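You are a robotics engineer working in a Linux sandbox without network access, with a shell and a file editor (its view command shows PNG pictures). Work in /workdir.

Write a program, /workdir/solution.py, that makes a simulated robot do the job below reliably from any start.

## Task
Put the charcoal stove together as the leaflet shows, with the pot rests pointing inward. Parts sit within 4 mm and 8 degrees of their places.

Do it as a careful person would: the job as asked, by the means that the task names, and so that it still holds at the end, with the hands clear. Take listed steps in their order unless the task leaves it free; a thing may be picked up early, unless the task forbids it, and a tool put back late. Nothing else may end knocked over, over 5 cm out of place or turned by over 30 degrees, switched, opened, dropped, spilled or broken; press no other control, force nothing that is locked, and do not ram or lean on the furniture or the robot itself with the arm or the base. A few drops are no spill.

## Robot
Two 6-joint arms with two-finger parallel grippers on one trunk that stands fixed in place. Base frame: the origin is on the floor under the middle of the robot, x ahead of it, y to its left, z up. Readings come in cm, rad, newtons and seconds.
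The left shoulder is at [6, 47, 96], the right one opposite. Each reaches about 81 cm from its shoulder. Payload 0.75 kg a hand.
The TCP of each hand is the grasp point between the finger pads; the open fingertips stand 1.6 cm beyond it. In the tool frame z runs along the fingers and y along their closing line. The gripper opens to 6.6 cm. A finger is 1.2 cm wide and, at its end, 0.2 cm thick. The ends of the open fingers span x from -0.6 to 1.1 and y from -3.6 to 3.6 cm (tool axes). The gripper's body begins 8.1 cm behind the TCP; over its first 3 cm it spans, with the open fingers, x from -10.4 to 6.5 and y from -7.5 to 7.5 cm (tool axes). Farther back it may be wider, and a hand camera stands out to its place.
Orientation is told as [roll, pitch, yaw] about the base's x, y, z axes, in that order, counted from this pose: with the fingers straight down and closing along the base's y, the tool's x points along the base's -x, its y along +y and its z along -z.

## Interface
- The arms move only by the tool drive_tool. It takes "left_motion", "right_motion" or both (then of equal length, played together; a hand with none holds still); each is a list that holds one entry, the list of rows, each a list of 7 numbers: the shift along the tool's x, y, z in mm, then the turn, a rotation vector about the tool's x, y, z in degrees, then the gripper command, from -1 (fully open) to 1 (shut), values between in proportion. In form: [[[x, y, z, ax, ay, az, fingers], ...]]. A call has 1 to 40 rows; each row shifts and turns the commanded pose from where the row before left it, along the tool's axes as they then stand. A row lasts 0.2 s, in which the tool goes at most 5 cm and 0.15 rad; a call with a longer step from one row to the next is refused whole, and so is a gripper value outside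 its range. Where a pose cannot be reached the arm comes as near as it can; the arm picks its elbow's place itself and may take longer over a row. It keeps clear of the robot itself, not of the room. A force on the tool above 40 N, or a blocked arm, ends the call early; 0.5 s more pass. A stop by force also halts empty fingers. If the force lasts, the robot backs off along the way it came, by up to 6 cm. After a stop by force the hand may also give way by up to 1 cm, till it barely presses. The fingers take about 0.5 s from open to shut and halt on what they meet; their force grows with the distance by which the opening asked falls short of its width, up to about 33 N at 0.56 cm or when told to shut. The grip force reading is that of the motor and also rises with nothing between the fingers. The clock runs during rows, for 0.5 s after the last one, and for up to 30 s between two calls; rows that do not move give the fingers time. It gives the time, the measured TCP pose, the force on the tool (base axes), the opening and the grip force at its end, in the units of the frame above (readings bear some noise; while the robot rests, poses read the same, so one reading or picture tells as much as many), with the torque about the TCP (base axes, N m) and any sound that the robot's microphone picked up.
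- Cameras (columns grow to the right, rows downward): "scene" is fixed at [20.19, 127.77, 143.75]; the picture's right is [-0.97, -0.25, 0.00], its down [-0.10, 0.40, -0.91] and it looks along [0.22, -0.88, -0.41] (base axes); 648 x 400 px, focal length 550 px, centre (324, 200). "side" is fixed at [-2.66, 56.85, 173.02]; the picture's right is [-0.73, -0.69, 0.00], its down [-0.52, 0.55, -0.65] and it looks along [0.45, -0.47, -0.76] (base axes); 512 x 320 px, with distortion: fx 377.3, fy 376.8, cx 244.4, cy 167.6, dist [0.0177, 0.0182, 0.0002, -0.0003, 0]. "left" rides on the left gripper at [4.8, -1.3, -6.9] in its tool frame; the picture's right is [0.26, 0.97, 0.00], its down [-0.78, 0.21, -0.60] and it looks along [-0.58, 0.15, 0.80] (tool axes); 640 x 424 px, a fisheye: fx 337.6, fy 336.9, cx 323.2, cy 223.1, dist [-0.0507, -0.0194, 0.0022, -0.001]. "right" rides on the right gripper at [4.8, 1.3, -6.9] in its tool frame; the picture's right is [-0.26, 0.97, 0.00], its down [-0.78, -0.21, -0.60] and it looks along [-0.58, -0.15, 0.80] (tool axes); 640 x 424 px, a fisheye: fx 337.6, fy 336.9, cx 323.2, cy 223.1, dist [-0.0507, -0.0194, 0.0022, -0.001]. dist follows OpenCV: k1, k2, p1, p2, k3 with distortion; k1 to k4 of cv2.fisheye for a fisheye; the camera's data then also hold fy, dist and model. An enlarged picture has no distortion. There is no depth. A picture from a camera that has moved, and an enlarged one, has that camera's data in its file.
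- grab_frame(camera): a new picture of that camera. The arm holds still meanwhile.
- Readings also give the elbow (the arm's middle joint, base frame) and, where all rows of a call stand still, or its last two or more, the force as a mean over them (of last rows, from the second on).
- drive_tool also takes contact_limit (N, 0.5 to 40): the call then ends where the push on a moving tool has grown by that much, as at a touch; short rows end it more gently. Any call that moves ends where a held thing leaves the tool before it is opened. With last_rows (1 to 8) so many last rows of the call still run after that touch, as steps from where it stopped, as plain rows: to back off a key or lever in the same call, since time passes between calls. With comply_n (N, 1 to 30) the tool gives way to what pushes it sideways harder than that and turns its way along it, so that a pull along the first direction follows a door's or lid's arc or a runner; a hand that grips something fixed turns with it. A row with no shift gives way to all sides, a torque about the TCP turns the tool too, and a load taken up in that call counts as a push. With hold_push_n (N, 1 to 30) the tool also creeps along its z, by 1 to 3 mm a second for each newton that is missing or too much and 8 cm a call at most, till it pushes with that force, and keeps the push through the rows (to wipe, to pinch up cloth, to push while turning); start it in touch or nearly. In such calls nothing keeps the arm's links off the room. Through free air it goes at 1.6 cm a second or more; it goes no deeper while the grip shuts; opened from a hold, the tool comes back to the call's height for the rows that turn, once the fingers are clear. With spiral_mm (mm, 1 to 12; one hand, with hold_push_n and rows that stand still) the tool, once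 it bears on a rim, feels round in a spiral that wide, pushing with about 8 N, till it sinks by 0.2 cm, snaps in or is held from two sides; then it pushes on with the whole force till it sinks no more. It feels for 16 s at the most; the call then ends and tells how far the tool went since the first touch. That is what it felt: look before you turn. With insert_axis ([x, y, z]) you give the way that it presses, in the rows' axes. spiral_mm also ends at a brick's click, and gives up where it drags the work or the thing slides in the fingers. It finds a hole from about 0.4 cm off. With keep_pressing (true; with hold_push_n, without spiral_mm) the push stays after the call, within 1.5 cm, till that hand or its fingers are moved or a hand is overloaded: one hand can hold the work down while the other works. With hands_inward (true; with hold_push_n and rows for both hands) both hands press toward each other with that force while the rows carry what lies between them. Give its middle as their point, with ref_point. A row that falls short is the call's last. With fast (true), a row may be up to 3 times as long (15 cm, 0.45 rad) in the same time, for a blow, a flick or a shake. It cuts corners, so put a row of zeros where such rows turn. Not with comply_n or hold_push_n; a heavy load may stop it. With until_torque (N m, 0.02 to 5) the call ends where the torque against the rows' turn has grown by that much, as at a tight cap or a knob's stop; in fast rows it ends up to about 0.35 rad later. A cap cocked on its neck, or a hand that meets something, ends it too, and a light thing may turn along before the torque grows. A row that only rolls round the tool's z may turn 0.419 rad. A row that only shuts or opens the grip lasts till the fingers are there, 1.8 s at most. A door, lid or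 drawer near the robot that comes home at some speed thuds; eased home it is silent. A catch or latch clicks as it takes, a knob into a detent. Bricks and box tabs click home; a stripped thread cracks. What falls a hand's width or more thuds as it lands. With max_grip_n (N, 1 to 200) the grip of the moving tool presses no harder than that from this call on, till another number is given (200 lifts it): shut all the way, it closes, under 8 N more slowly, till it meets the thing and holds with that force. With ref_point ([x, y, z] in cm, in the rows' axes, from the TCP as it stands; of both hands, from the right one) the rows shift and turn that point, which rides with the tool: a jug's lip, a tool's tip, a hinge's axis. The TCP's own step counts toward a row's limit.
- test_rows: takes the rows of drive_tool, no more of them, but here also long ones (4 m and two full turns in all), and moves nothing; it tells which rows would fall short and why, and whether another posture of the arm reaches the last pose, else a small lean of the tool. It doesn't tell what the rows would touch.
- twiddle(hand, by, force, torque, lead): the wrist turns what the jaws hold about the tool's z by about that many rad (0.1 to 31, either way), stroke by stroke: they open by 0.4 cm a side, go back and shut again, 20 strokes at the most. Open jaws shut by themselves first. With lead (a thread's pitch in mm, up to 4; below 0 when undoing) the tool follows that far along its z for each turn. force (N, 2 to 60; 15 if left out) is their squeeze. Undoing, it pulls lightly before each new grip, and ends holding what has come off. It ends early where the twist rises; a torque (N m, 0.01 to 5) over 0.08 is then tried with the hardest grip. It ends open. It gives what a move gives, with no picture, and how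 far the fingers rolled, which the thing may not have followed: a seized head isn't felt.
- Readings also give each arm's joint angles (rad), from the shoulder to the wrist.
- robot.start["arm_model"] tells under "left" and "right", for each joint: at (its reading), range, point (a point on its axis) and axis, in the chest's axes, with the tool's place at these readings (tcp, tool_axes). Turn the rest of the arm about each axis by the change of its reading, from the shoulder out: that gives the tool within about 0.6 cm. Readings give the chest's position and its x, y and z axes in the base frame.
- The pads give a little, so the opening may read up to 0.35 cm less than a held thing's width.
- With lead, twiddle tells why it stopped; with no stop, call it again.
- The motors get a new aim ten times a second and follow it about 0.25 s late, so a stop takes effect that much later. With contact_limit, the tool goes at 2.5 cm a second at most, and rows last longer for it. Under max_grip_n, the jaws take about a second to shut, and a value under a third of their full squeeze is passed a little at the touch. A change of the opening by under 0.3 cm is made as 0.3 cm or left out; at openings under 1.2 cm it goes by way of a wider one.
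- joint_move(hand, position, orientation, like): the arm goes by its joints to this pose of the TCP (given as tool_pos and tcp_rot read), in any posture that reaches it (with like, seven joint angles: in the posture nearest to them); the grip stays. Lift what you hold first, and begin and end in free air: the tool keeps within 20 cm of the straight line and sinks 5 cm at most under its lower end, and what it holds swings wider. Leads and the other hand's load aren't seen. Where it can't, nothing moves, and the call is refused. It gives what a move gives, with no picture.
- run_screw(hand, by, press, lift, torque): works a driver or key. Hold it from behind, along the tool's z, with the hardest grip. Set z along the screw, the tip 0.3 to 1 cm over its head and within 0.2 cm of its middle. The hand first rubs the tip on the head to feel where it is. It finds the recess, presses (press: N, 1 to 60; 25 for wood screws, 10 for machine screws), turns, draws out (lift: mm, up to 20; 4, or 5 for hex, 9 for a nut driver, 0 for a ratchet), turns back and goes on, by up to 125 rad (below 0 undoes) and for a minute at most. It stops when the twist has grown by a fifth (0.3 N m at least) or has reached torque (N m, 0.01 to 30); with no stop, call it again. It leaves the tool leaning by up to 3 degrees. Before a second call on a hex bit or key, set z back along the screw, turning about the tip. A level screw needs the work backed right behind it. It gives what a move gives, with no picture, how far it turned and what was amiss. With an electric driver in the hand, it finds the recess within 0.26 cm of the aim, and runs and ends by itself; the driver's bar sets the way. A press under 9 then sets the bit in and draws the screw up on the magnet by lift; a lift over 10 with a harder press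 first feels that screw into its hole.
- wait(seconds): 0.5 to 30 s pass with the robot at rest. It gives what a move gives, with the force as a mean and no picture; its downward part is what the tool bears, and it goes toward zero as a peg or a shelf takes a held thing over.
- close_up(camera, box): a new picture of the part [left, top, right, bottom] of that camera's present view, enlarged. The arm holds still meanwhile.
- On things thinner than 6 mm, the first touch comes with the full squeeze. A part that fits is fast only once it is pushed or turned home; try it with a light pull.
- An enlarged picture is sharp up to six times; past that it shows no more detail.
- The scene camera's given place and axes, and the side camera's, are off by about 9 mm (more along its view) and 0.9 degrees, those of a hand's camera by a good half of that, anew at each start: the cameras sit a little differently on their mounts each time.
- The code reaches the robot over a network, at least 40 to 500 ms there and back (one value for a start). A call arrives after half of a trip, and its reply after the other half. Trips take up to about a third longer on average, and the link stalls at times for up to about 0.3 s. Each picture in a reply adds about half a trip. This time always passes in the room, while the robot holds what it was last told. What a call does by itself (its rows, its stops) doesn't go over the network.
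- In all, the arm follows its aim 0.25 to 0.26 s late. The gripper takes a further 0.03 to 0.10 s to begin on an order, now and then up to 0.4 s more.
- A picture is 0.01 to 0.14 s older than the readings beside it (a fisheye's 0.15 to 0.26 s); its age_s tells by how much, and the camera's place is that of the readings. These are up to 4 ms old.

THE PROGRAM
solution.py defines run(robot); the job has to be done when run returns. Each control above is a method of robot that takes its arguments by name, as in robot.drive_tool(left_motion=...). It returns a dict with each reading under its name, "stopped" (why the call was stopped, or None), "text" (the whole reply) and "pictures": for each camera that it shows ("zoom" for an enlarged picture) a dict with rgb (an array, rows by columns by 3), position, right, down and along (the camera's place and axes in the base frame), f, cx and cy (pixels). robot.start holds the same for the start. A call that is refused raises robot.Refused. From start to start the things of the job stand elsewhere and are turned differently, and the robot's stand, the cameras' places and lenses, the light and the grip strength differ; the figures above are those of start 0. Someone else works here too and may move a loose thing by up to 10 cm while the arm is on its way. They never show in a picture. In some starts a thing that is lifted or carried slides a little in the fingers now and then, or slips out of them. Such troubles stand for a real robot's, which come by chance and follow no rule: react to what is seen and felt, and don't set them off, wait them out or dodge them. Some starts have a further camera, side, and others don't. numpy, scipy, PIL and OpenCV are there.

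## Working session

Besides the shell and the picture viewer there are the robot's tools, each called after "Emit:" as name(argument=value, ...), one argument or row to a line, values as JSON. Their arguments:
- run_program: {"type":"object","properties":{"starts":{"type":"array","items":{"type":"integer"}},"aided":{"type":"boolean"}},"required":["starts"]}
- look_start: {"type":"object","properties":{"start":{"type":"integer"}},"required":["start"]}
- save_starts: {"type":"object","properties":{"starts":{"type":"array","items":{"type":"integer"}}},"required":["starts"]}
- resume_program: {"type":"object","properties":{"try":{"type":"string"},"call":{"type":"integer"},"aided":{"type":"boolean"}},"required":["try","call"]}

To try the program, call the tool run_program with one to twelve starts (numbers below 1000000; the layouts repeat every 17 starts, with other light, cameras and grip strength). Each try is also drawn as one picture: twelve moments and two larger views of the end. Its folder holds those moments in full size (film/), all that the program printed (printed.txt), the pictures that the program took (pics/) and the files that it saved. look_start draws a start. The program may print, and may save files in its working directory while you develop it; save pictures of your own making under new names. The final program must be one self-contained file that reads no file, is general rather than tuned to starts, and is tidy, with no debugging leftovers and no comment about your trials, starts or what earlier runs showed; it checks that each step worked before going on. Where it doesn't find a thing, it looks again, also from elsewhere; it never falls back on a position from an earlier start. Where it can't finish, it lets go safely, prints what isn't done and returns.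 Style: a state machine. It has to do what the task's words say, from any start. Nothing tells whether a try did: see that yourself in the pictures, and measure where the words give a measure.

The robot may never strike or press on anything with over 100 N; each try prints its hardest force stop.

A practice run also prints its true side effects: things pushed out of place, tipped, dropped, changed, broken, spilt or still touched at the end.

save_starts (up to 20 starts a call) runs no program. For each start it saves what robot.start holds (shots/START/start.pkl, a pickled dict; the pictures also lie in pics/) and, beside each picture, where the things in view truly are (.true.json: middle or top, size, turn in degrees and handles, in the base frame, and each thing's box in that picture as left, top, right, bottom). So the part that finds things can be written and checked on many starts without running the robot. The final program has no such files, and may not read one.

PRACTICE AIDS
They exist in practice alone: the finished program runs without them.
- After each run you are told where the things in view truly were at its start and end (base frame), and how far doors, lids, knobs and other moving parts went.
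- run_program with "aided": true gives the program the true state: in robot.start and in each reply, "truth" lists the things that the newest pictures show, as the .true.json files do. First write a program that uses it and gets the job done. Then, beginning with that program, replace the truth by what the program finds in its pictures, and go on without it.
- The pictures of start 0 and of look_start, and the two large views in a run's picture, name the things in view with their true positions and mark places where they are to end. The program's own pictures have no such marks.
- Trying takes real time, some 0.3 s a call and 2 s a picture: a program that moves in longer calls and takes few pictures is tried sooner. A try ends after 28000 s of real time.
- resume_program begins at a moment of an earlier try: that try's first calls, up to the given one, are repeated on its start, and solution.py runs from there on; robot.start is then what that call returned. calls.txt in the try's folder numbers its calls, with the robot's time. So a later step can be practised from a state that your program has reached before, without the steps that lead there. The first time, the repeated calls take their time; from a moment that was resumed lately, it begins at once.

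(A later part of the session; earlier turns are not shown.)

```bash
cd /workdir; cat src/60_world.py
```

```text
# ---------------------------------------------------------------- where things are

def doubt(*sizes):
    """The covariance of a pose, from its errors along x, y, z in cm and about them in degrees, or one of each."""
    sizes = np.repeat(sizes, 6 // len(sizes))
    return np.diag(np.r_[sizes[:3], rad(sizes[3:])] ** 2)


def carried(T, spread):
    """A covariance in the frame T, told in the frame that T is given in."""
    return adjoint(T) @ spread @ adjoint(T).T


class Belief:
    """One Kalman filter over the errors of all frames."""

    def __init__(self):
        self.frames, self.covariance = [], np.zeros((0, 0))

    def add(self, frame, spread):
        self.frames.append(frame)
        self.covariance = np.pad(self.covariance, (0, 6))
        self.covariance[-6:, -6:] = spread
        return slice(len(self.covariance) - 6, len(self.covariance))

    def correct(self, frame, viewpoint, seen, noise):
        """Takes in that one frame was seen to have this pose in another."""
        made = np.zeros(len(self.covariance))
        for _ in range(3):
            expected, slope = frame.seen_from(viewpoint)
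            shared = self.covariance @ slope.T
            gain = shared @ inv(slope @ shared + noise)
            changes = gain @ (to_step(inv(expected) @ seen) + slope @ made) - made
            made += changes
            for one, change in zip(self.frames, changes.reshape(-1, 6)):
                one.nudge(change)
        self.covariance -= gain @ shared.T
        self.covariance = (self.covariance + self.covariance.T) / 2


class Frame:
    """An uncertain pose within a parent frame."""

    def __init__(self, belief, parent, local, spread):
        self.belief, self.parent, self.local = belief, parent, local
        self.slots = belief.add(self, spread)

    @property
    def pose(self):
        return self.parent.pose @ self.local if self.parent else self.local

    def slope(self):
        """How the filter's errors move this frame, in its own axes."""
        slope = np.zeros((6, len(self.belief.covariance)))
        slope[:, self.slots] = np.eye(6)
        return slope + adjoint(inv(self.local)) @ self.parent.slope() if self.parent else slope

    def nudge(self, step):
        self.local = self.local @ to_pose(step)

    def seen_from(self, frame):
        T = inv(frame.pose) @ self.pose
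        return T, self.slope() - adjoint(inv(T)) @ frame.slope()

    def loosen(self, spread):
        self.belief.covariance[self.slots, self.slots] += spread

    def fade(self, kept, spread):
        self.belief.covariance[self.slots] *= kept
        self.belief.covariance[:, self.slots] *= kept
        self.loosen((1 - kept ** 2) * spread)

    def put(self, parent, local, spread):
        self.parent, self.local = parent, local
        self.fade(0, spread)

    def hand_to(self, parent):
        local, slope = self.seen_from(parent)
        change = np.eye(len(self.belief.covariance))
        change[self.slots] = slope
        self.belief.covariance = change @ self.belief.covariance @ change.T
        self.parent, self.local = parent, local


class Wrist(Frame):
    """The tool as the joints' readings give it, each with an offset that is learnt."""

    def __init__(self, belief, arm):
        super().__init__(belief, None, None, np.diag([0.02, 0.02, 0.02, 0.05, 0.05, 0.06]) ** 2)
        self.arm, self.offsets = arm, np.zeros(6)

    @property
    def pose(self):
        return self.arm.tool(self.arm.q + self.offsets)

    def slope(self):
        return adjoint(pose(self.pose[:3, :3].T)) @ self.arm.jacobian(self.arm.q + self.offsets) @ super().slope()

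    def nudge(self, step):
        self.offsets = self.offsets + step


class Hand(Frame):
    """The tool where it truly is, with its camera."""
    SLACK = doubt(0.12, 0.3)

    def __init__(self, belief, arm):
        super().__init__(belief, Wrist(belief, arm), np.eye(4), self.SLACK)
        self.arm, self.name = arm, arm.name
        self.camera = Frame(belief, self, np.eye(4), doubt(0.45, 0.5))
        self.wood = None

    def catch_up(self):
        kept = np.exp(-0.01 - self.arm.travel / 0.8)
        self.local, self.arm.travel = to_pose(kept * to_step(self.local)), 0.0
        self.fade(kept, self.SLACK)

    def joints(self, T):
        return self.arm.joints(T @ inv(self.local)) - self.parent.offsets

    def tool(self, q):
        return self.arm.tool(q + self.parent.offsets) @ self.local


class Thing(Frame):
    """It is lost until it has been found; seat tells which of its kind's seats it has been seen in."""

    def __init__(self, kind, parent):
        super().__init__(parent.belief, parent, shift(50), np.zeros((6, 6)))
        self.kind, self.seat, self.lost = kind, None, True

    @property
    def middle(self):
        return apply(self.pose, self.kind.middle)

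    def leeway(self):
        """How it may have slid, in the fingers or where it lies."""
        if isinstance(self.parent, Hand):
            return carried(inv(self.local) @ shift(0.35, 0, 1), doubt(0.35, 0.08, 0.35, 2.5, 10, 2.5))
        if self.parent.parent:
            return upright_doubt(self.kind, self.pose, 0.3, 4)
        return upright_doubt(self.kind, self.pose, 0.8, 0.8, 0.02, 0.2, 0.2, 6)


def upright_doubt(kind, T, *sizes):
    """A covariance about a thing's middle, in the room's axes, told in the thing's own frame."""
    return carried(pose(T[:3, :3].T, kind.middle), doubt(*sizes))


SURE = 0.58  # the merit from which a find counts
DECK_EDGE = (17.8, 83.5)  # x and z of the front edge of the deck that the arms stand on


class World:
    """Keeps track of the hands and the things by looking."""
    MATCH_NOISE = doubt(0.015, 0.3)
    SEARCHED = np.mgrid[22:82:1.5, -60:72:1.5, 0:1].reshape(3, -1).T

    def __init__(self, robot, arms):
        self.robot, self.belief = robot, Belief()
        self.hands = [Hand(self.belief, arm) for arm in arms]
        self.bench = Frame(self.belief, None, shift(z=75), doubt(0, 0, 1.5, 0, 0, 0))
        self.things = [Thing(kind, self.bench) for kind in LAID_OUT]
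        self.fence, self.off_bench = np.array([[1.0, 0, -62]]), self.SEARCHED

    def all(self, kind):
        return [thing for thing in self.things if thing.kind is kind]

    @property
    def body(self):
        return self.things[0]

    def known(self, *but):
        return [thing for thing in self.things
                if not thing.lost and thing not in but and not (thing.parent is self.body and self.body.lost)]

    def other(self, hand):
        return self.hands[hand is self.hands[0]]

    def loose(self, kind):
        return [thing for thing in self.all(kind) if thing.seat is None]

    def free_seats(self, kind):
        return sorted(set(range(len(kind.seats))) - {thing.seat for thing in self.all(kind)})

    def held(self, hand):
        return next((thing for thing in self.known() if thing.parent is hand), None)

    def chart(self, views):
        """Notes where the bench is bare, and draws a fence round the robot and the things."""
        spots, votes = apply(self.bench.pose, self.SEARCHED), 0
        for hand, q, view in views:
            back = inv(hand.tool(q) @ hand.camera.local)
            shown = view.shows(apply(back, spots), apply(back @ hand.camera.pose, self.screens(hand)))
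            votes += shown * np.where(view.read(view.colours, view.project(apply(back, spots))) == WOOD, 1, -1)
        things = np.concatenate([apply(thing.pose, thing.kind.points) for thing in self.known()])[:, :2]
        self.off_bench = self.SEARCHED[(votes <= 0) & (KDTree(things).query(spots[:, :2])[0] > 2.5)]
        self.fence = ConvexHull(np.r_[things, [hand.arm.shoulder[:2] for hand in self.hands]]).equations

    def headroom(self, points):
        """How high points are over the bench, the robot's deck and whatever may stand beyond the fence."""
        beyond = (points[..., :2] @ self.fence[:, :2].T + self.fence[:, 2]).max(-1)
        floor = self.bench.local[2, 3] + np.clip(1.5 * (beyond - 3), 0, 26)
        return np.minimum(points[..., 2] - floor, (points[..., ::2] - DECK_EDGE).max(-1))

    def picture(self, hand):
        return self.robot.grab_frame(camera=hand.name)["pictures"][hand.name]

    def calibrate(self, hand):
        """Finds how the camera sits by the open fingers, and the colour of the bench below."""
        view = View(self.picture(hand))
        guess = inv(view.pose) @ hand.arm.read_pose
        match = best_match(view, fingers_shape(FULLY_OPEN), guess, carried(inv(guess), doubt(0.5, 0.5)),
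                           np.zeros((0, 3, 3)), 6)
        hand.camera.put(hand, inv(match.pose), carried(match.pose, doubt(0.02, 0.4)))
        view.cover(apply(match.pose, fingers_shape(FULLY_OPEN).triangles), 4)
        ahead = self.SEARCHED[(abs(self.SEARCHED - (48, 0, 0)) < (14, 55, 1)).all(1)]
        hand.wood = view.commonest_chroma(apply(inv(view.pose) @ self.bench.pose, ahead))
        return match.score > 0.7

    def view(self, hand):
        hand.catch_up()
        view = View(self.picture(hand), hand.wood)
        view.cover(apply(inv(hand.camera.local), fingers_shape(round(hand.arm.opening, 1)).triangles), 4)
        return view

    def screens(self, hand, *but):
        back = inv(hand.camera.pose)
        return np.concatenate([np.zeros((0, 3, 3))] + [apply(back @ thing.pose, thing.kind.shape.triangles)
                                                       for thing in self.known(*but)])

    def look(self, hand, things):
        """Takes a picture; tells of each thing whether it was seen where it should be, or None if out of sight."""
        view = self.view(hand)
        return [self.measure(hand, view, thing) for thing in things]

    def measure(self, hand, view, thing):
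        guess, slope = thing.seen_from(hand.camera)
        screens = self.screens(hand, thing)
        trace = Trace(view, thing.kind.shape, guess, screens, 300)
        if len(trace.points) * trace.spacing < 120:
            return None
        spread = slope @ self.belief.covariance @ slope.T + carried(shift(*trace.points.mean(0)), self.MATCH_NOISE)
        match = best_match(view, thing.kind.shape, guess, spread, screens)
        worth = merit(view, thing.kind, match, screens)
        if worth < 0.65 or match.surprise > 15:
            moved = best_match(view, thing.kind.shape, guess, spread + thing.leeway(), screens, 5)
            better = merit(view, thing.kind, moved, screens)
            if better > max(worth + 0.07, 0.5):
                thing.loosen(thing.leeway())
                match, worth = moved, better
        if worth < 0.42:
            return False
        self.take_in(hand, thing, match)
        return True

    def take_in(self, hand, thing, match):
        about_middle = functools.partial(carried, shift(*match.middle))
        spread = inv(match.information + inv(about_middle(doubt(3, 20))))
        self.belief.correct(thing, hand.camera, match.pose @ to_pose(spread @ match.gradient),
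                            2 * spread + about_middle(self.MATCH_NOISE))

    def unexplained(self, hand, view, kind, screens):
        """The pixels of a thing's colour that nothing known accounts for, and those that tell nothing.

        Patches much too wide for the thing count as the room behind the bench.
        """
        eye = inv(self.bench.pose) @ hand.camera.pose
        falls = -view.rays(np.indices(view.size).T) @ eye[2, :3]
        girth = np.median(kind.high - kind.low) * view.focal[0] * np.maximum(falls, 0.05) / eye[2, 3]
        known = view.shadow(screens, 1)
        patches = ndimage.label(ndimage.binary_opening((view.colours == WOOD) | known, iterations=2) & ~view.covered)[0]
        bare = (np.bincount(patches.ravel())[patches] > 1500) & (patches > 0)
        blind = view.covered | known | (clearance(clearance(bare) > girth) < girth)
        return (view.colours == kind.colour) & ~blind, blind

    def guesses(self, hand, view, kind, screens, lies, spots):
        """Poses on the bench at which the thing would lie on its colour, with little of that colour around it."""
        mask, blind = self.unexplained(hand, view, kind, screens)
        near = clearance(mask)
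        inside, around = np.where(blind, 0.45, np.exp(-near / 6)), np.where(blind, 0.3, mask)
        bench = inv(hand.camera.pose) @ self.bench.pose
        middles = apply(bench, spots + kind.middle * Z)
        pixels, size = view.project(middles), view.focal[0] * kind.radius / norm(middles, axis=1)
        spots = spots[(view.read(near, pixels) < 0.4 * size) & ~view.read(view.covered, pixels)]
        origins, found = apply(bench, spots)[:, None], []
        for lie, yaw in itertools.product(lies, range(0, 360 // len(kind.twins), 15)):
            T = pose(bench[:3, :3]) @ turn("z", yaw) @ lie
            points, normals = origins + apply(T, kind.skin[::3]), kind.skin_normals[::3] @ T[:3, :3].T
            centres = points.mean(1, keepdims=True)
            outward = np.cross(unit(centres), np.cross(points - centres + normals, unit(centres)))
            weights = dot(outward, outward)
            fit = (view.read(inside, view.project(points)).mean(1) - 0.8 / weights.sum(1)
                   * dot(weights, view.read(around, view.project(points + 2 * unit(outward)))))
            for _ in range(min(3, len(fit))):
                best = spots[fit.argmax()]
                found.append((fit.max(), shift(*best) @ turn("z", yaw) @ lie))
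                fit[norm(spots - best, axis=1) < kind.radius] = -1
        found.sort(key=lambda guess: -guess[0])
        return [T for fit, T in found[:12 + 2 * len(lies)] if fit > max(0.35, found[0][0] - 0.25)]

    def find(self, hand, view, thing, lies, spots):
        """Looks for a thing at spots on the bench; gives the merit, the match and its pose there."""
        bench, slope = self.bench.seen_from(hand.camera)
        kind, screens, eye = thing.kind, self.screens(hand, thing), inv(bench)[:3, 3]

        def tried(local):
            guess = bench @ local
            spread = (upright_doubt(kind, local, 10, 10, 0.05, 0.3, 0.3, 8)
                      + carried(inv(local), slope @ self.belief.covariance @ slope.T))
            sideways = view.flow(guess, kind.middle[None])[1][0] * norm(apply(guess, kind.middle)) / view.focal[0]
            spread = inv(inv(spread) + sideways.T @ sideways / 1.3 ** 2)
            for start in likely_poses(view, kind.shape, guess, spread, screens, 1):
                match = Match(view, kind.shape, start, guess, 2 * spread, screens)
                if match.length > 150:
                    shown = view.shows(apply(match.pose, kind.skin), screens).mean()
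                    yield (merit(view, kind, match, screens) * min(1, 0.4 + shown), match,
                           laid_flat(kind, inv(bench) @ match.pose, local, eye))

        found = [one for local in self.guesses(hand, view, kind, screens, lies, spots) for one in tried(local)]
        if found:
            best = max(found, key=first)[2]
            found += [one for other in kind.lookalikes for one in tried(best @ other)]
        return max(found, key=first, default=(0.0, None, None))

    def settle(self, hand, thing, match, local):
        """Takes in that a thing was found on the bench."""
        thing.put(self.bench, local, upright_doubt(thing.kind, local, 20, 20, 0.03, 0.2, 0.2, 45))
        thing.lost = False
        self.take_in(hand, thing, match)

    def unpack(self, rack):
        """From here on a stand and the parts in it are things of their own."""
        kind, rack.kind = rack.kind, rack.kind.stand
        for place in kind.places:
            part = Thing(kind.part, rack)
            part.put(rack, place, upright_doubt(kind.part, place, 0.15, 3))
            part.lost = False
            self.things.append(part)


def merit(view, kind, match, screens):
    """A match's score, lessened where the thing would lie on the wrong colour."""
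    points = apply(match.pose, kind.skin)
    seen = view.shows(points, np.r_[apply(match.pose, kind.shape.triangles), screens])
    right = (view.read(view.colour_gaps[kind.colour], view.project(points[seen])) < 2.5).sum()
    return match.score * min(1.0, (right + 2) / (0.8 * seen.sum() + 2)) - 0.003 * match.surprise


def laid_flat(kind, T, like, eye):
    """The pose nearest to T, as seen from the eye, in which the thing lies on the bench as it does in another."""
    level = turn("z", yaw_of(T @ inv(like))) @ like
    here, seen = apply(level, kind.middle), apply(T, kind.middle)
    return shift(*(eye + (seen - eye) * (here[2] - eye[2]) / (seen[2] - eye[2]) - here)) @ level


def nearest_seat(thing):
    """The seat that a thing in the body is nearest to, and the thing's pose in it."""
    kind = thing.kind
    return min(((seat, T @ twin) for seat, T in enumerate(kind.seats) for twin in kind.twins),
               key=lambda seat: norm(apply(seat[1] - thing.local, kind.points)))


def seat_of(thing):
    """The seat that a thing in the body sits well in, if any."""
    seat, T = nearest_seat(thing)
    return seat if norm(apply(T - thing.local, thing.kind.middle)) < 0.33 and angle_between(T, thing.local) < 6 else None
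```

```bash
cd /workdir; cat src/70_plan.py src/75_station.py
```

```text
# ---------------------------------------------------------------- planning

STAND_OFF = shift(z=-5.5)  # where the open hand waits before a grasp and after it
LIFT = shift(z=4)
LEAST_PLAY = 1.1  # how much wider than a thing the fingers open at least
REGRASP_COST = 7.0


def ball_middles(poses, balls):
    return balls[..., :3] @ poses[..., :3, :3].swapaxes(-1, -2) + poses[..., None, :3, 3]


def gaps(poses, balls, obstacles, headroom=None):
    """How far each ball is from the nearest obstacle at each of the poses; an obstacle is a kind and its pose."""
    middles = ball_middles(poses, balls)
    room = headroom(middles) if headroom else np.full(middles.shape[:-1], 99.0)
    for kind, T in obstacles:
        near = norm(middles - apply(T, kind.middle), axis=-1) < kind.radius + balls[..., 3] + 3
        room[near] = np.minimum(room[near], kind.distance(apply(inv(T), middles[near])))
    return room - balls[..., 3]


def crowding(tools, balls, obstacles, headroom=None):
    room = (gaps(tools, balls, obstacles, headroom) / (0.6 + 0.5 * np.minimum(balls[..., 3], 2))).min(-1)
    return np.where(room > 0.05, 8 * np.maximum(1 - room, 0) ** 2, np.inf)


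def open_balls(widths):
    return np.array([hand_balls(round(width + LEAST_PLAY, 1)) for width in widths])


def tools_along(ways, grasps):
    """For each way of a thing and each grasp, the tool's poses on it, and last the one where it stands off."""
    tools = ways[:, None] @ grasps[:, None]
    return np.concatenate([tools, tools[:, :, -1:] @ STAND_OFF], axis=2)


def reach_cost(hand, tools):
    q = hand.joints(tools)
    return np.where(np.ptp(q, axis=-2).max(-1) < 1.5, strain(q).max(-1), np.inf)


def placed(things):
    return [(thing.kind, thing.pose) for thing in things]


def footprint(obstacles):
    return np.concatenate([np.zeros((0, 3))] + [apply(T, kind.points) for kind, T in obstacles])[:, :2]


def way_down(T):
    return np.stack([LIFT @ T, T], axis=-3)


@dataclasses.dataclass
class Plan:
    """Which hand takes a thing how, and by which way it puts it down; seat is None for a place on the bench."""
    cost: float
    thing: Thing
    hand: Hand
    grasp: np.ndarray
    width: float
    way: np.ndarray
    seat: object


class Planner:
    def __init__(self, world):
        self.world = world

    def effort(self, hand, ways, grasps, widths, obstacles):
        """The cost of leading a thing along each way by each grasp."""
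        tools = tools_along(ways, grasps)
        cost = reach_cost(hand, tools)
        way, grasp = np.nonzero(np.isfinite(cost))
        cost[way, grasp] += crowding(tools[way, grasp], open_balls(widths)[grasp, None], obstacles,
                                     self.world.headroom).max(-1)
        return cost

    def bench_places(self, thing, keep_clear):
        """Free places on the bench for a thing, and a cost of each that falls with the room around it."""
        kind, world = thing.kind, self.world
        spots = world.SEARCHED[(world.SEARCHED[:, 0] < 62) & (KDTree(world.off_bench).query(world.SEARCHED)[0] > 5)]
        random = np.random.default_rng(0)
        poses = turn("z", random.uniform(0, 360, 3000)) @ random.choice(kind.lies, 3000)
        poses[:, :3, 3] += apply(world.bench.pose, random.choice(spots, 3000))
        taken = KDTree(np.r_[footprint(placed(world.known(thing)) + keep_clear), world.off_bench[:, :2]])
        room = taken.query(ball_middles(poses, kind.points[::6])[..., :2], distance_upper_bound=8)[0].min(1)
        free = np.nonzero(room > 3.5)[0][:400]
        return poses[free], 2 * np.maximum(1 - room[free] / 8, 0)

    def plan(self, thing, keep_clear, park=False, avoid=()):
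        """The cheapest next carry that brings a thing toward a free seat, or with park out of the way.

        Where one grasp doesn't serve at both ends, the thing is set down on the bench and taken anew.
        """
        kind, world, hands = thing.kind, self.world, self.world.hands
        obstacles, holder = placed(world.known(thing)), thing.parent if thing.parent in hands else None
        grasps, widths, costs = kind.grasps, kind.widths, kind.grasp_costs.copy()
        for grasp in avoid:
            costs += 3 * (norm(grasps - grasp, axis=(1, 2)) < 0.1)
        if holder:
            grasps, widths = np.r_[grasps, [inv(thing.local)]], np.r_[widths, holder.arm.opening]
            costs = np.r_[costs, np.inf]
            start = np.full((2, len(grasps)), np.inf)
            start[hands.index(holder), -1] = 0

        def efforts(ways):
            return np.stack([self.effort(hand, ways, grasps, widths, obstacles) for hand in hands], axis=1)

        if not holder:
            start = efforts(np.array([[self.way_out(thing), thing.pose]]))[0] + costs
        seats = [(seat, twin) for seat in world.free_seats(kind) for twin in kind.twins]
        ways = np.array([world.body.pose @ kind.seats[seat] @ kind.way @ twin for seat, twin in seats])
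        ends = efforts(ways)
        totals = start + ends + (np.inf if park else 0)
        if totals.min() > start.min() + ends.min() + REGRASP_COST or np.isinf(totals.min()):
            places, place_costs = self.bench_places(thing, keep_clear)
            stops = np.concatenate([np.stack([reach_cost(hand, tools_along(some, grasps)) for hand in hands], axis=1)
                                    for some in np.array_split(way_down(places), 8)])
            unchecked, direct = np.ones(len(places), bool), totals
            for _ in range(len(places) + 1):
                onward, used = ends.min(0), []
                for _ in range(3):
                    rest = np.minimum((stops + costs + onward).min((1, 2)), 30 if park else np.inf)
                    via = stops + (rest + place_costs + REGRASP_COST)[:, None, None]
                    onward = np.minimum(onward, via.min(0, initial=np.inf))
                    used.append(rest.argmin())
                totals = np.r_[direct, start + via]
                used = [place for place in used + [(start + via).min((1, 2)).argmin()] if unchecked[place]]
                if not used:
                    break
                stops[used], unchecked[used] = efforts(way_down(places[used])), False
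        if np.isinf(totals.min()):
            return None
        end, hand, grasp = np.unravel_index(totals.argmin(), totals.shape)
        way, seat = ((inv(world.body.pose) @ ways[end], seats[end][0]) if end < len(seats)
                     else (way_down(inv(world.bench.pose) @ places[end - len(seats)]), None))
        return Plan(totals.min(), thing, hands[hand], grasps[grasp], widths[grasp], way, seat)

    def way_out(self, thing):
        """The pose at which a thing is free of what it lies on or in."""
        kind, body = thing.kind, self.world.body.pose
        for seat in kind.seats:
            entry, end = (apply(body @ seat @ T, kind.middle) for T in kind.way[1:])
            along = unit(entry - end)
            depth = (entry - thing.middle) @ along
            if 0.3 < depth < norm(entry - end) + 2 and norm(entry - thing.middle - depth * along) < 3:
                return shift(*(depth + 0.8) * along + 0.3 * Z) @ thing.pose
        return LIFT @ thing.pose

    def route(self, hand, goal):
        """Postures by which a hand, with what it holds, gets to a goal clear of everything."""
        arm, held = hand.arm, self.world.held(hand)
        balls, found = hand_balls(round(arm.opening, 1)), []
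        if held:
            balls = np.r_[balls, np.pad(apply(held.local, held.kind.points[::3]), ((0, 0), (0, 1)))]
        heights = [hand.tool(q)[2, 3] for q in (arm.q, goal)]
        for level in (None, *(max(heights) + np.array([0, 3, 6, 10, 14, 18, 23]))):
            vias = [] if level is None else [arm.raised(q, level - z) for q, z in zip((arm.q, goal), heights)]
            corners = np.array([arm.q, *vias, goal])
            tools = hand.tool(resample(corners, np.linspace(0, 1, len(corners)), np.linspace(0, 1, 30 * len(corners))))
            room = gaps(tools, balls, placed(self.world.known(held)), self.world.headroom)
            middles = ball_middles(tools, balls)
            wanted = np.minimum(3, np.min([room[k] + 0.3 * norm(middles - middles[k], axis=-1) for k in (0, -1)], 0))
            lack = (1 - (room + 0.3) / (np.maximum(wanted, 0) + 0.3)).clip(0)[room < wanted - 0.05].max(initial=0)
            found.append((row_times(tools, 20).sum() + 150 * lack ** 2, lack, corners[1:]))
        _, lack, corners = min(found, key=first)
        if lack > 0.8:
            raise Trouble("no free way for the %s hand" % hand.name)
        return corners

    def viewpoint(self, hands, point, distance, but, avoid=()):
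        """A hand and a posture in which its camera has a good sight of a point, away from some places of it."""
        world, found = self.world, []
        turns = np.array([turn("z", azimuth) @ turn("y", 180 - tilt) @ turn("z", azimuth + roll)
                          for tilt in (0, 20, 40) for azimuth in range(0, 360 if tilt else 1, 45)
                          for roll in range(0, 360, 30)])
        for hand in hands:
            eye, other = hand.camera.local[:3, 3], world.other(hand)
            tools = shift(*point) @ turns @ shift(*-eye - distance * unit(np.array([-0.36, -0.07 * hand.arm.sign, 1])))
            q = hand.joints(tools)
            eyes = tools[:, :3, :3] @ eye + tools[:, :3, 3]
            room = gaps(tools, hand_balls(FULLY_OPEN), placed(world.known()), world.headroom).min(1)
            apart = norm(arm_points(hand, q)[:, :, None] - arm_points(other, other.arm.q), axis=-1).min((1, 2))
            cost = (strain(q) + 0.5 * abs(q - hand.arm.q).max(1) + 12 * (unit(eyes - point)[:, 2] - 0.88) ** 2
                    + np.where((room > 4) & (apart > 19), 0, np.inf)
                    + sum(5 * np.maximum(1 - norm(eyes - place, axis=1) / 15, 0) for place in avoid))
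            for k in np.argsort(cost)[:25]:
                back = inv(tools[k] @ hand.camera.local)
                screens = apply(back @ hand.camera.pose, world.screens(hand, *but))
                unseen = hidden(apply(back, point + 3 * np.array([X, Y, -X, -Y, 0 * Z])), screens).mean()
                found.append((cost[k] + 6 * unseen, hand, q[k]))
        cost, hand, q = min(found, key=first)
        if np.isinf(cost):
            raise Trouble("no place to look from")
        return hand, q


def arm_points(hand, q):
    """Points along the forearm and the hand."""
    elbow, wrist, tip = (hand.arm.frames(q)[k][..., :3, 3] for k in (2, 3, 6))
    return np.stack([elbow, (elbow + wrist) / 2, wrist, (wrist + tip) / 2, tip], axis=-2)


# ---------------------------------------------------------------- where the body should stand

MIRROR = np.diag([1.0, -1, 1, 1])


@functools.cache
def seat_tools(kind, seat):
    """The tool's ways to a seat that pass the parts fitted before, in the body's frame, and the cost of each."""
    fitted = [(BODY, np.eye(4))] + [(other, T) for other in LEAFLET[:LEAFLET.index(kind) + 1] for T in other.seats
                                    if T is not kind.seats[seat]]
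    tools = tools_along(kind.seats[seat] @ kind.way @ kind.twins[:, None], kind.grasps)
    cost = kind.grasp_costs + crowding(tools, open_balls(kind.widths)[:, None], fitted).max(-1)
    return tools[cost < cost.min() + 5], cost[cost < cost.min() + 5]


def work_cost(world, stations, kinds):
    """How hard it is to fill the free seats of these kinds with the body at each of the stations."""
    total = np.zeros(len(stations))
    for kind in kinds:
        for seat, thing in zip(world.free_seats(kind), world.loose(kind)):
            tools, cost = seat_tools(kind, seat)
            nearer = min(world.hands, key=lambda hand: norm(hand.arm.shoulder - thing.middle))
            total += np.min([(reach_cost(hand, stations[:, None, None] @ tools) + cost).min(1)
                             + 3 * REGRASP_COST * (hand is not nearer) for hand in world.hands], axis=0).clip(0, 40)
    return total


def handle_holds(planner, way):
    """The cost of carrying the body along a way, and each hand's grasp of a handle."""
    world, total, holds = planner.world, 0.0, {}
    for hand in world.hands:
        grasps = BODY.grasps if world.body.pose[1, 1] * hand.arm.sign < 0 else MIRROR @ BODY.grasps @ MIRROR
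        cost = planner.effort(hand, way[None, ::-1], grasps, BODY.widths, [])[0] + BODY.grasp_costs
        cost += crowding(way[0] @ grasps, open_balls(BODY.widths), placed(world.known()))
        total, holds[hand] = total + cost.min(), grasps[cost.argmin()]
    return total, holds


def way_to_station(planner, kinds):
    """The body's way to where the seats of these kinds are in good reach, or None if it may as well stay."""
    world, here = planner.world, planner.world.body.pose
    spots = np.mgrid[36:52:2, -8:9:2, 0:1].reshape(3, -1).T
    spots = apply(world.bench.pose, spots[KDTree(world.off_bench).query(spots)[0] > 12])
    stations = np.array([here] + [shift(*spot) @ turn("z", yaw_of(here) + yaw)
                                  for spot in spots for yaw in range(-63, 64, 9)])
    cost = np.concatenate([work_cost(world, some, kinds) for some in np.array_split(stations, 10)])
    cost[1:] += [3 + 0.2 * norm((T - here)[:3, 3]) + 0.03 * angle_between(T, here) for T in stations[1:]]
    found = [(cost[0], None)]
    for k in np.argsort(cost)[:60]:
        way = np.array([blend(here, stations[k], t) for t in np.linspace(0, 1, 5)])
        blocking = in_the_way(world, [(BODY, T) for T in way])
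        if all(thing.kind in LEAFLET for thing in blocking):
            found.append((cost[k] + 4 * len(blocking) + 0.1 * handle_holds(planner, way)[0], way))
    return min(found, key=first)[1]


def in_the_way(world, swept):
    """The things on the bench that these shapes would come too near."""
    tree = KDTree(footprint(swept))
    return [thing for thing in world.known(world.body)
            if thing.parent is not world.body and tree.query(footprint(placed([thing])))[0].min() < 1.8]
```

```bash
cd /workdir; cat src/80_moves.py src/90_job.py; cat dev/wrap.py dev/ed.py; ls dev
```

```text
# ---------------------------------------------------------------- moves

def fingers_down(x, y, z, lean=0):
    return shift(x, y, z) @ turn("y", 180 - lean)


def off_course(T, wanted, points, direction):
    """How far points at the pose T are beside their wanted places, and how far short of them along a direction."""
    errors = apply(wanted, points) - apply(T, points)
    short = errors @ direction
    return norm(errors - short[:, None] * direction, axis=1).max(), short.mean()


class Worker:
    """The moves that the job is made of, each guided by the hands' cameras."""

    def __init__(self, robot):
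        self.rig = Rig(robot)
        self.world = World(robot, self.rig.arms)
        self.planner = Planner(self.world)

    def home(self, hand):
        return hand.arm.joints(fingers_down(21, -46 * hand.arm.sign, 109))

    def go_home(self, hand):
        if abs(self.home(hand) - hand.arm.q).max() > 0.1:
            self.travel(hand, self.home(hand))

    def travel(self, hand, q):
        self.rig.move({hand.arm: self.planner.route(hand, within_range(q))})

    def glide(self, targets, speed=6.0, free=True):
        """Takes hands to poses along straight lines."""
        routes = {}
        for hand, T in targets.items():
            q = hand.joints(np.array([blend(hand.pose, T, t) for t in np.linspace(0, 1, 9)]))
            routes[hand.arm] = within_range(np.unwrap(np.r_[[hand.arm.q], q[1:]], axis=0)[1:])
        self.rig.move(routes, speed, free)

    def keep_in_sight(self, hand, things):
        """Looks; a thing that should show and doesn't is lost. Tells of each whether it was in sight."""
        seen = self.world.look(hand, things)
        for thing, there in zip(things, seen):
            if there is False and thing.parent is not hand:
                raise Missing(thing)
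        return seen

    def aim(self, point, distance, hands=None, but=(), avoid=()):
        """Turns a free hand's camera on a point."""
        free = [hand for hand in self.world.hands if not self.world.held(hand)]
        hand, q = self.planner.viewpoint(hands or free, point, distance, but, avoid)
        if self.world.other(hand) in free:
            self.go_home(self.world.other(hand))
        self.travel(hand, q)
        if hand.arm.asked_opening < FULLY_OPEN:
            self.rig.set_fingers({hand.arm: FULLY_OPEN})
        return hand

    def inspect(self, thing, hands=None, looks=1):
        """Tells whether a thing is about where it is believed to be, from some places if need be."""
        eyes, seen = [], 0
        for _ in range(looks + 2):
            hand = self.aim(apply(thing.pose, thing.kind.focus), 16 + thing.kind.radius, hands, [thing], eyes)
            eyes.append(hand.camera.pose[:3, 3])
            if thing.parent is self.world.body:
                view = self.world.view(hand)
                if self.world.measure(hand, view, thing.parent) is False:
                    raise Missing(thing.parent)
                seen += bool(self.world.measure(hand, view, thing))
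            else:
                seen += bool(self.world.look(hand, [thing])[0])
            if seen == looks:
                return True
        return seen > 0

    def confirm(self, thing, point, lies):
        """Takes a close look at a point and makes sure of the thing there."""
        world, eyes = self.world, []
        spots = world.SEARCHED[norm((world.SEARCHED - point)[:, :2], axis=1) < 8]
        for _ in range(2):
            hand = self.aim(point, 19 + thing.kind.radius, but=[thing], avoid=eyes)
            eyes.append(hand.camera.pose[:3, 3])
            view = world.view(hand)
            worth, match, local = world.find(hand, view, thing, lies, spots)
            if worth > SURE:
                world.settle(hand, thing, match, local)
                return True
        thing.lost = True
        return False

    def search(self, thing):
        """Looks for a lost thing, first around where it was last."""
        world, eyes = self.world, []
        last = np.r_[thing.middle[:2], world.bench.local[2, 3] + 3]
        grid = [np.r_[x, y, last[2]] for x in (36, 56) for y in (-40, -15, 15, 42)]
        for point in [last, last] + sorted(grid, key=lambda point: norm(point - last)):
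            hand = self.aim(point, 32, avoid=eyes)
            eyes.append(hand.camera.pose[:3, 3])
            view = world.view(hand)
            for lies in (thing.kind.lies[:1], thing.kind.lies)[:1 + (thing.kind in LEAFLET)]:
                worth, _, local = world.find(hand, view, thing, lies, world.SEARCHED)
                if worth > 0.48 and self.confirm(thing, apply(world.bench.pose @ local, thing.kind.middle), lies):
                    return True
        return False

    def reach_for(self, hand, thing, grasp, width):
        """Brings the open fingers round a thing."""
        obstacles, tips = placed(self.world.known()), np.array([[0.35, 1, 1.6], [0.35, -1, 1.6]])
        opening = min((width + play for play in (2.4, 1.7, LEAST_PLAY)), key=lambda opening: crowding(
            thing.pose @ grasp, hand_balls(round(opening, 1)), obstacles, self.world.headroom) - 0.1 * opening)
        self.rig.set_fingers({hand.arm: opening})
        self.travel(hand, hand.joints(thing.pose @ grasp @ STAND_OFF))
        self.keep_in_sight(hand, [thing])
        for back, tries, tolerance in ((2.4, 3, 0.25), (0, 5, 0.14)):
            for _ in range(tries):
                self.glide({hand: thing.pose @ grasp @ shift(z=-back)})
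                self.keep_in_sight(hand, [thing])
                beside, short = off_course(hand.pose, thing.pose @ grasp @ shift(z=-back), tips, hand.pose[:3, 2])
                if beside < tolerance and abs(short) < 0.2 + back / 3:
                    break
            if max(beside, abs(short) - back / 3) > 0.5:
                raise Trouble("the fingers don't get round the " + thing.kind.name)

    def grip(self, hands, width):
        self.rig.set_fingers({hand.arm: 0 for hand in hands})
        if not all(-0.55 < hand.arm.opening - width < 0.5 for hand in hands):
            raise Trouble("the grip has missed")

    def lead(self, hand, thing, T, **how):
        """Takes a held thing to a pose."""
        self.glide({hand: T @ inv(thing.local)}, **how)

    def watch(self, hand, thing, base):
        """Sees how a held thing lies in the fingers, and where it is before the body."""
        thing.loosen(0.003 * thing.leeway())
        self.keep_in_sight(hand, [thing] + [base] * isinstance(base, Thing))

    def insert(self, hand, thing, base, way):
        """Lines a held thing up before its place and feeds it in; tells whether it got there without jamming."""
        kind, (entry, end) = thing.kind, way[-2:]
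        travel = apply(end, kind.middle) - apply(entry, kind.middle)
        depth = apply(entry, kind.points) @ unit(travel)
        front = kind.points[depth > depth.max() - 1]

        def go(T, free):
            self.lead(hand, thing, base.pose @ T, speed=4, free=free)
            self.watch(hand, thing, base)
            return off_course(inv(base.pose) @ thing.pose, T, front, unit(travel))

        go(shift(*-0.6 * unit(travel)) @ entry, True)
        for _ in range(8):
            beside, short = go(entry, True)
            if beside < (kind.tolerance if isinstance(base, Thing) else 1) and abs(short) < 0.3:
                break
        for done in np.linspace(min(1.0 / norm(travel), 1), 1, int(np.ceil(norm(travel) / 2.2 + 0.3))):
            for _ in range(3):
                beside, short = go(blend(entry, end, done), False)
                if short > 0.4 or short < 0.2 and beside < 0.2 + 2 * kind.tolerance:
                    break
            if short > 0.4:
                return False
        return True

    def let_go(self, hands):
        """Opens the fingers a little and draws them off."""
        self.rig.set_fingers({hand.arm: hand.arm.opening + LEAST_PLAY for hand in hands})
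        for hand in hands:
            hand.arm.load = 0.0
        self.glide({hand: hand.pose @ STAND_OFF for hand in hands})


# ---------------------------------------------------------------- the job

class Job(Worker):
    """A state machine: each state is a method that gives the next one, or None at the end."""
    SURVEY = [(21, 40, 110, 0), (24, 14, 110, 8), (41, 30, 108, 0), (44, 46, 108, 0)]
    MOST_STEPS, MOST_TROUBLES = 200, 24

    def __init__(self, robot):
        super().__init__(robot)
        self.plan, self.body_way, self.trouble = None, None, None
        self.troubles, self.failed_grasps, self.body_placed, self.reviewed = 0, [], False, False

    def run(self):
        state = self.survey
        for _ in range(self.MOST_STEPS):
            try:
                state = state()
            except (Trouble, self.rig.robot.Refused) as trouble:
                print("Trouble:", trouble)
                self.trouble, self.troubles = trouble, self.troubles + 1
                state = self.recover if self.troubles < self.MOST_TROUBLES else None
            if state is None:
                break
        self.finish()

    def survey(self):
        """Looks over the bench with both hands, and then at each thing closely."""
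        world, views = self.world, []
        for x, y, z, lean in self.SURVEY:
            self.rig.move({arm: arm.joints(fingers_down(x, -y * arm.sign, z, lean)) for arm in self.rig.arms})
            for hand in world.hands:
                if hand.wood is None:
                    world.calibrate(hand)
                view = world.view(hand)
                views.append((hand, hand.arm.q, view))
                for thing in world.known():
                    world.measure(hand, view, thing)
                for thing in world.things:
                    if thing.lost:
                        worth, match, local = world.find(hand, view, thing, thing.kind.lies[:1], world.SEARCHED)
                        if worth > SURE + 0.04:
                            world.settle(hand, thing, match, local)
        self.rig.move({hand.arm: self.home(hand) for hand in world.hands})
        for thing in world.things:
            if thing.lost or not self.confirm(thing, thing.middle, thing.kind.lies[:1]):
                self.search(thing)
        for thing in world.known():
            if isinstance(thing.kind, Rack):
                world.unpack(thing)
        if world.body.lost:
            return None
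        world.chart(views)
        return self.choose

    def choose(self):
        """Works out what comes next in the leaflet's order, and what has to make room for it first."""
        world = self.world
        kind = next((kind for kind in LEAFLET if world.free_seats(kind)), None)
        if kind is None:
            return None if self.reviewed else self.review
        for thing in world.things:
            if thing.lost and thing.kind in (BODY, kind) and not self.search(thing):
                return None
        if not self.body_placed and self.body_way is None:
            self.body_way = way_to_station(self.planner, FROM_ABOVE)
            self.body_placed = self.body_way is None
        body_path = [] if self.body_placed else [(BODY, T) for T in self.body_way]
        mouth_path = [(part, world.body.pose @ part.seats[seat] @ T) for part in (PAN, SHUTTER)
                      for seat in world.free_seats(part) for T in part.way]
        blocking = [thing for thing in in_the_way(world, mouth_path or body_path)
                    if thing.kind in LEAFLET and thing.kind not in (PAN, SHUTTER)]
        if body_path and not mouth_path and not blocking:
            return self.move_body
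        plans = [self.planner.plan(thing, mouth_path + body_path, bool(blocking), self.failed_grasps)
                 for thing in blocking or world.loose(kind)]
        self.plan = min(filter(None, plans), key=lambda plan: plan.cost, default=None)
        return self.plan and self.pick

    def pick(self):
        """Takes the planned thing up."""
        thing, hand = self.plan.thing, self.plan.hand
        self.go_home(self.world.other(hand))
        self.reach_for(hand, thing, self.plan.grasp, self.plan.width)
        free = self.planner.way_out(thing)
        self.grip([hand], self.plan.width)
        thing.hand_to(hand)
        thing.loosen(0.3 * thing.leeway())
        hand.arm.load = thing.kind.weight
        self.lead(hand, thing, free)
        if not self.world.look(hand, [thing])[0]:
            raise Trouble("the %s doesn't show in the fingers" % thing.kind.name)
        return self.put

    def put(self):
        """Carries the held thing to its seat, or to its place on the bench, and lets it go there."""
        thing, hand, way = self.plan.thing, self.plan.hand, self.plan.way
        base = self.world.bench if self.plan.seat is None else self.world.body
        self.travel(hand, hand.joints(base.pose @ way[0] @ inv(thing.local)))
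        self.watch(hand, thing, base)
        for _ in range(4):
            if self.insert(hand, thing, base, way):
                break
        else:
            raise Trouble("the %s doesn't go in" % thing.kind.name)
        thing.hand_to(base)
        if self.plan.seat is None:
            thing.put(base, way[-1], upright_doubt(thing.kind, way[-1], 0.5, 0.5, 0.03, 0.2, 0.2, 4))
        else:
            thing.put(base, nearest_seat(thing)[1], thing.leeway())
        self.let_go([hand])
        return self.check

    def check(self):
        """Makes sure that the thing lies where it was put."""
        thing = self.plan.thing
        if not self.inspect(thing, [self.plan.hand]):
            raise Missing(thing)
        thing.seat = seat_of(thing) if thing.parent is self.world.body else None
        return self.choose

    def move_body(self):
        """Carries the body by both handles to where the arms reach into it."""
        world, body, hands = self.world, self.world.body, self.world.hands
        holds = handle_holds(self.planner, self.body_way)[1]
        for hand in hands:
            self.go_home(hand)
        for hand in hands:
            self.reach_for(hand, body, holds[hand], BODY.widths[0])
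        self.grip(hands, BODY.widths[0])
        start, station, hover = body.pose, self.body_way[-1], shift(z=0.9)
        holds = {hand: inv(start) @ hand.pose for hand in hands}
        self.body_way = None
        for T, share, free in ([(hover @ start, 0.5, True)] * 2
                               + [(hover @ blend(start, station, t), 0.5, True) for t in np.linspace(0.2, 1, 5)]
                               + [(station, 0, False)]):
            for hand in hands:
                hand.arm.load = share * BODY.weight
            self.glide({hand: T @ holds[hand] for hand in hands}, 4, free)
            body.put(world.bench, shift(*T[:2, 3]) @ turn("z", yaw_of(T)), body.leeway())
        self.let_go(hands)
        if not self.inspect(body):
            raise Missing(body)
        self.body_placed = norm((body.pose - station)[:3, 3]) < 1.5 and angle_between(body.pose, station) < 6
        return self.choose

    def review(self):
        """Looks at every part once more."""
        self.reviewed = True
        return self.choose

    def recover(self):
        """Gets the hands free after a trouble and finds out what it has changed."""
        return None

    def finish(self):
        undone = [kind.name for kind in LEAFLET for _ in self.world.free_seats(kind)]
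        print("Not fitted: " + ", ".join(undone) if undone else "The stove is put together.")


def run(robot):
    Job(robot).run()


# ================= dev wrapper
import os, time, pickle, threading, traceback
cv2.setNumThreads(1)
np.set_printoptions(precision=2, suppress=True, linewidth=200)
class Spy:
    def __init__(s, r, n=0): s.r, s.start, s.Refused, s.n, s.t, s.truth, s.last = r, r.start, r.Refused, n, 0, [], {}
    def __getattr__(s, name):
        def call(**k):
            rep = getattr(s.r, name)(**k); s.n += 1; s.t = rep.get('time', s.t)
            if name == 'grab_frame': s.truth = rep.pop('truth', []); s.pic = rep['pictures'][k['camera']]
            else: s.last = rep
            if rep['stopped'] or name == 'joint_move' or 'as far as' in rep['text']: LOG('!!', name, rep['text'][:300].replace('\n', ' | '))
            for key in rep:
                if 'sound' in key or 'heard' in key: LOG('!! sound', rep[key])
            return rep
        return call
_log = open('log.txt', 'w'); _rec = open('views.pkl', 'wb'); _mov = open('moves.pkl', 'wb'); _t0 = time.time()
def LOG(*a): print('%d %.0fs' % (SPY.n, SPY.t), *a, file=_log, flush=True)
def _st(T): s = to_step(T); return '[%.2f %.2f %.2f|%.1f %.1f %.1f]' % (*s[:3], *np.degrees(s[3:]))
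def _mid(th, T): return _st(shift(*-th.kind.middle) @ T @ shift(*th.kind.middle))
def _patch(c, n):
    def deco(f):
        old = getattr(c, n); setattr(c, n, functools.wraps(old)(lambda *a, **k: f(old, *a, **k)))
    return deco
_merits = []; _merit = merit
def merit(*a): _merits.append(_merit(*a)); return _merits[-1]
_off = off_course
def off_course(*a): r = _off(*a); LOG('   off beside %.2f short %.2f' % r); return r
def _snap(W, h, tag): pickle.dump((SPY.n, tag, h.name, h.arm.opening, h.camera.local, h.pose, [(x.kind.name, isinstance(x.kind, Rack), x.seen_from(h.camera)[0]) for x in W.known()]), _rec); _rec.flush()
@_patch(World, 'view')
def _(old, W, h):
    v = old(W, h); pickle.dump((SPY.n, 'pic', {**SPY.pic, 'rgb': cv2.imencode('.jpg', v.rgb, [cv2.IMWRITE_JPEG_QUALITY, 96, cv2.IMWRITE_JPEG_SAMPLING_FACTOR, cv2.IMWRITE_JPEG_SAMPLING_FACTOR_444])[1]}, h.wood, SPY.truth), _rec); _snap(W, h, 'before'); return v
@_patch(World, 'measure')
def _(old, W, h, v, x, *a):
    _merits.clear(); A = x.seen_from(h.camera)[0]; r = old(W, h, v, x, *a); _snap(W, h, 'after')
    if r is not None or x.kind is BODY or x.parent is h: LOG('   see', h.name[0], x.kind.name, r, np.array(_merits), _mid(x, inv(A) @ x.seen_from(h.camera)[0]), 'grip' + _st(shift(-.35, 0, -1) @ x.local @ JOB.plan.grasp @ shift(.35, 0, 1)) if x.parent is h else '')
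    return r
@_patch(World, 'find')
def _(old, W, h, v, x, *a):
    r = old(W, h, v, x, *a)
    if r[0] > .4: LOG('   find', h.name[0], x.kind.name, '%.2f' % r[0], apply(r[2], x.kind.middle), round(yaw_of(r[2])), round(tilt_of(r[2])))
    return r
@_patch(World, 'settle')
def _(old, W, h, *a): old(W, h, *a); _snap(W, h, 'after')
@_patch(Rig, 'move')
def _(old, R, routes, *a, **k):
    pre = {arm: (arm.q.copy(), arm.lag.copy()) for arm in routes}; old(R, routes, *a, **k)
    for arm, q in routes.items(): pickle.dump((SPY.n, arm.name, *pre[arm], np.atleast_2d(q)[-1], arm.joints(arm.command), arm.q, arm.heading, arm.load, a, SPY.last[arm.name + '_ft_force'], SPY.last[arm.name + '_ft_torque']), _mov); _mov.flush()
    for arm, q in routes.items(): LOG('  move', arm.name[0], arm.read_pose[:3, 3].round(1), 'err', (arm.read_pose - arm.tool(np.atleast_2d(q)[-1]))[:3, 3], 'F', np.round(SPY.last[arm.name + '_ft_force']))
@_patch(Rig, 'set_fingers')
def _(old, R, o, *a): old(R, o, *a); LOG('  fingers', [(a.name[0], round(float(v), 2), a.opening, SPY.last[a.name + '_gripper_force']) for a, v in o.items()])
def _state(old, J):
    W = J.world; p = J.plan
    J.rig.robot = W.robot = None
    class P(pickle.Pickler):
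        def persistent_id(s, o):
            if isinstance(o, Kind): return 'LAID_OUT[%d]' % LAID_OUT.index(o) if isinstance(o, Rack) else [n for n, k in globals().items() if k is o][0]
            if isinstance(o, type) and globals().get(o.__name__) is o: return o.__name__
            if isinstance(o, Exception): return 'None'
    with open('state_%d.pkl' % SPY.n, 'ab') as f: P(f).dump((old.__name__, J.__dict__))
    J.rig.robot = W.robot = SPY
    LOG('STATE', old.__name__, '(%.0f real %.0f cpu)' % (time.time() - _t0, time.process_time()), *((p.thing.kind.name, p.hand.name, 'seat', p.seat, 'cost %.1f' % p.cost, 'at', p.thing.middle.round(1), 'tilt %.0f' % (180 - tilt_of(p.thing.pose @ p.grasp)), p.grasp[:3, 3].round(1)) if old.__name__ == 'pick' else ()))
    if STOP and eval(STOP, globals(), dict(state=old.__name__, J=J, W=W, p=p)): return None
    r = old(J)
    if old.__name__ == 'check' and p.thing.parent is W.body: LOG('CHECK', p.thing.kind.name, p.thing.seat, _mid(p.thing, inv(nearest_seat(p.thing)[1]) @ p.thing.local))
    if old.__name__ in ('survey', 'move_body'): LOG('WORLD %.2f' % W.bench.pose[2, 3], *['%s(%.1f %.1f %.0f)' % (x.kind.name[:5], *x.middle[:2], yaw_of(x.pose)) for x in W.known()])
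    return r
for _n in 'survey choose pick put check move_body review recover'.split(): _patch(Job, _n)(_state)
def run(robot):
    global SPY, JOB
    dog = threading.Timer(LIMIT, lambda: (print('WATCHDOG', flush=True), os._exit(3))); dog.daemon = True; dog.start()
    SPY = Spy(robot, RESUME[1] if RESUME else 0); JOB = Job(SPY)
    if RESUME:
        class U(pickle.Unpickler):
            def persistent_load(s, i): return eval(i)
        name, d = U(open('/workdir/runs/%s/state_%d.pkl' % RESUME, 'rb')).load()
        JOB.__dict__.update(d); JOB.rig.robot = JOB.world.robot = SPY; Job.survey = getattr(Job, name)
    try: JOB.run()
    except Exception: traceback.print_exc(-4); LOG('CRASH', traceback.format_exc())
    LOG('END (%.0f real %.0f cpu)' % (time.time() - _t0, time.process_time())); dog.cancel()
def sub(f,a,b):
    import glob
    f=(glob.glob('/workdir/src/%s*'%f) or [f])[0];s=open(f).read(); assert s.count(a)==1,(f,a[:60],s.count(a)); open(f,'w').write(s.replace(a,b))
a_bias.py
a_err.py
a_err2.py
a_find.py
a_stiff.py
b_body.py
b_pan.py
b_parts.py
b_rest.py
b_shut.py
body1.pkl
body2.pkl
build.sh
bundle.py
closeups.py
cmp.py
ed.py
err.pkl
f_body.py
f_body3.py
f_finger.py
f_parts.py
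fingers.pkl
geom_old.py
kin0.py
lib.py
mfit.py
mont.py
mount4.pkl
mv.py
p_plan.py
p_st.py
show.py
t.py
v1.py
v2.py
v3.py
v4.py
v5.py
wrap.py
x_close.py
x_collect.py
x_fine.py
x_lenient.py
```

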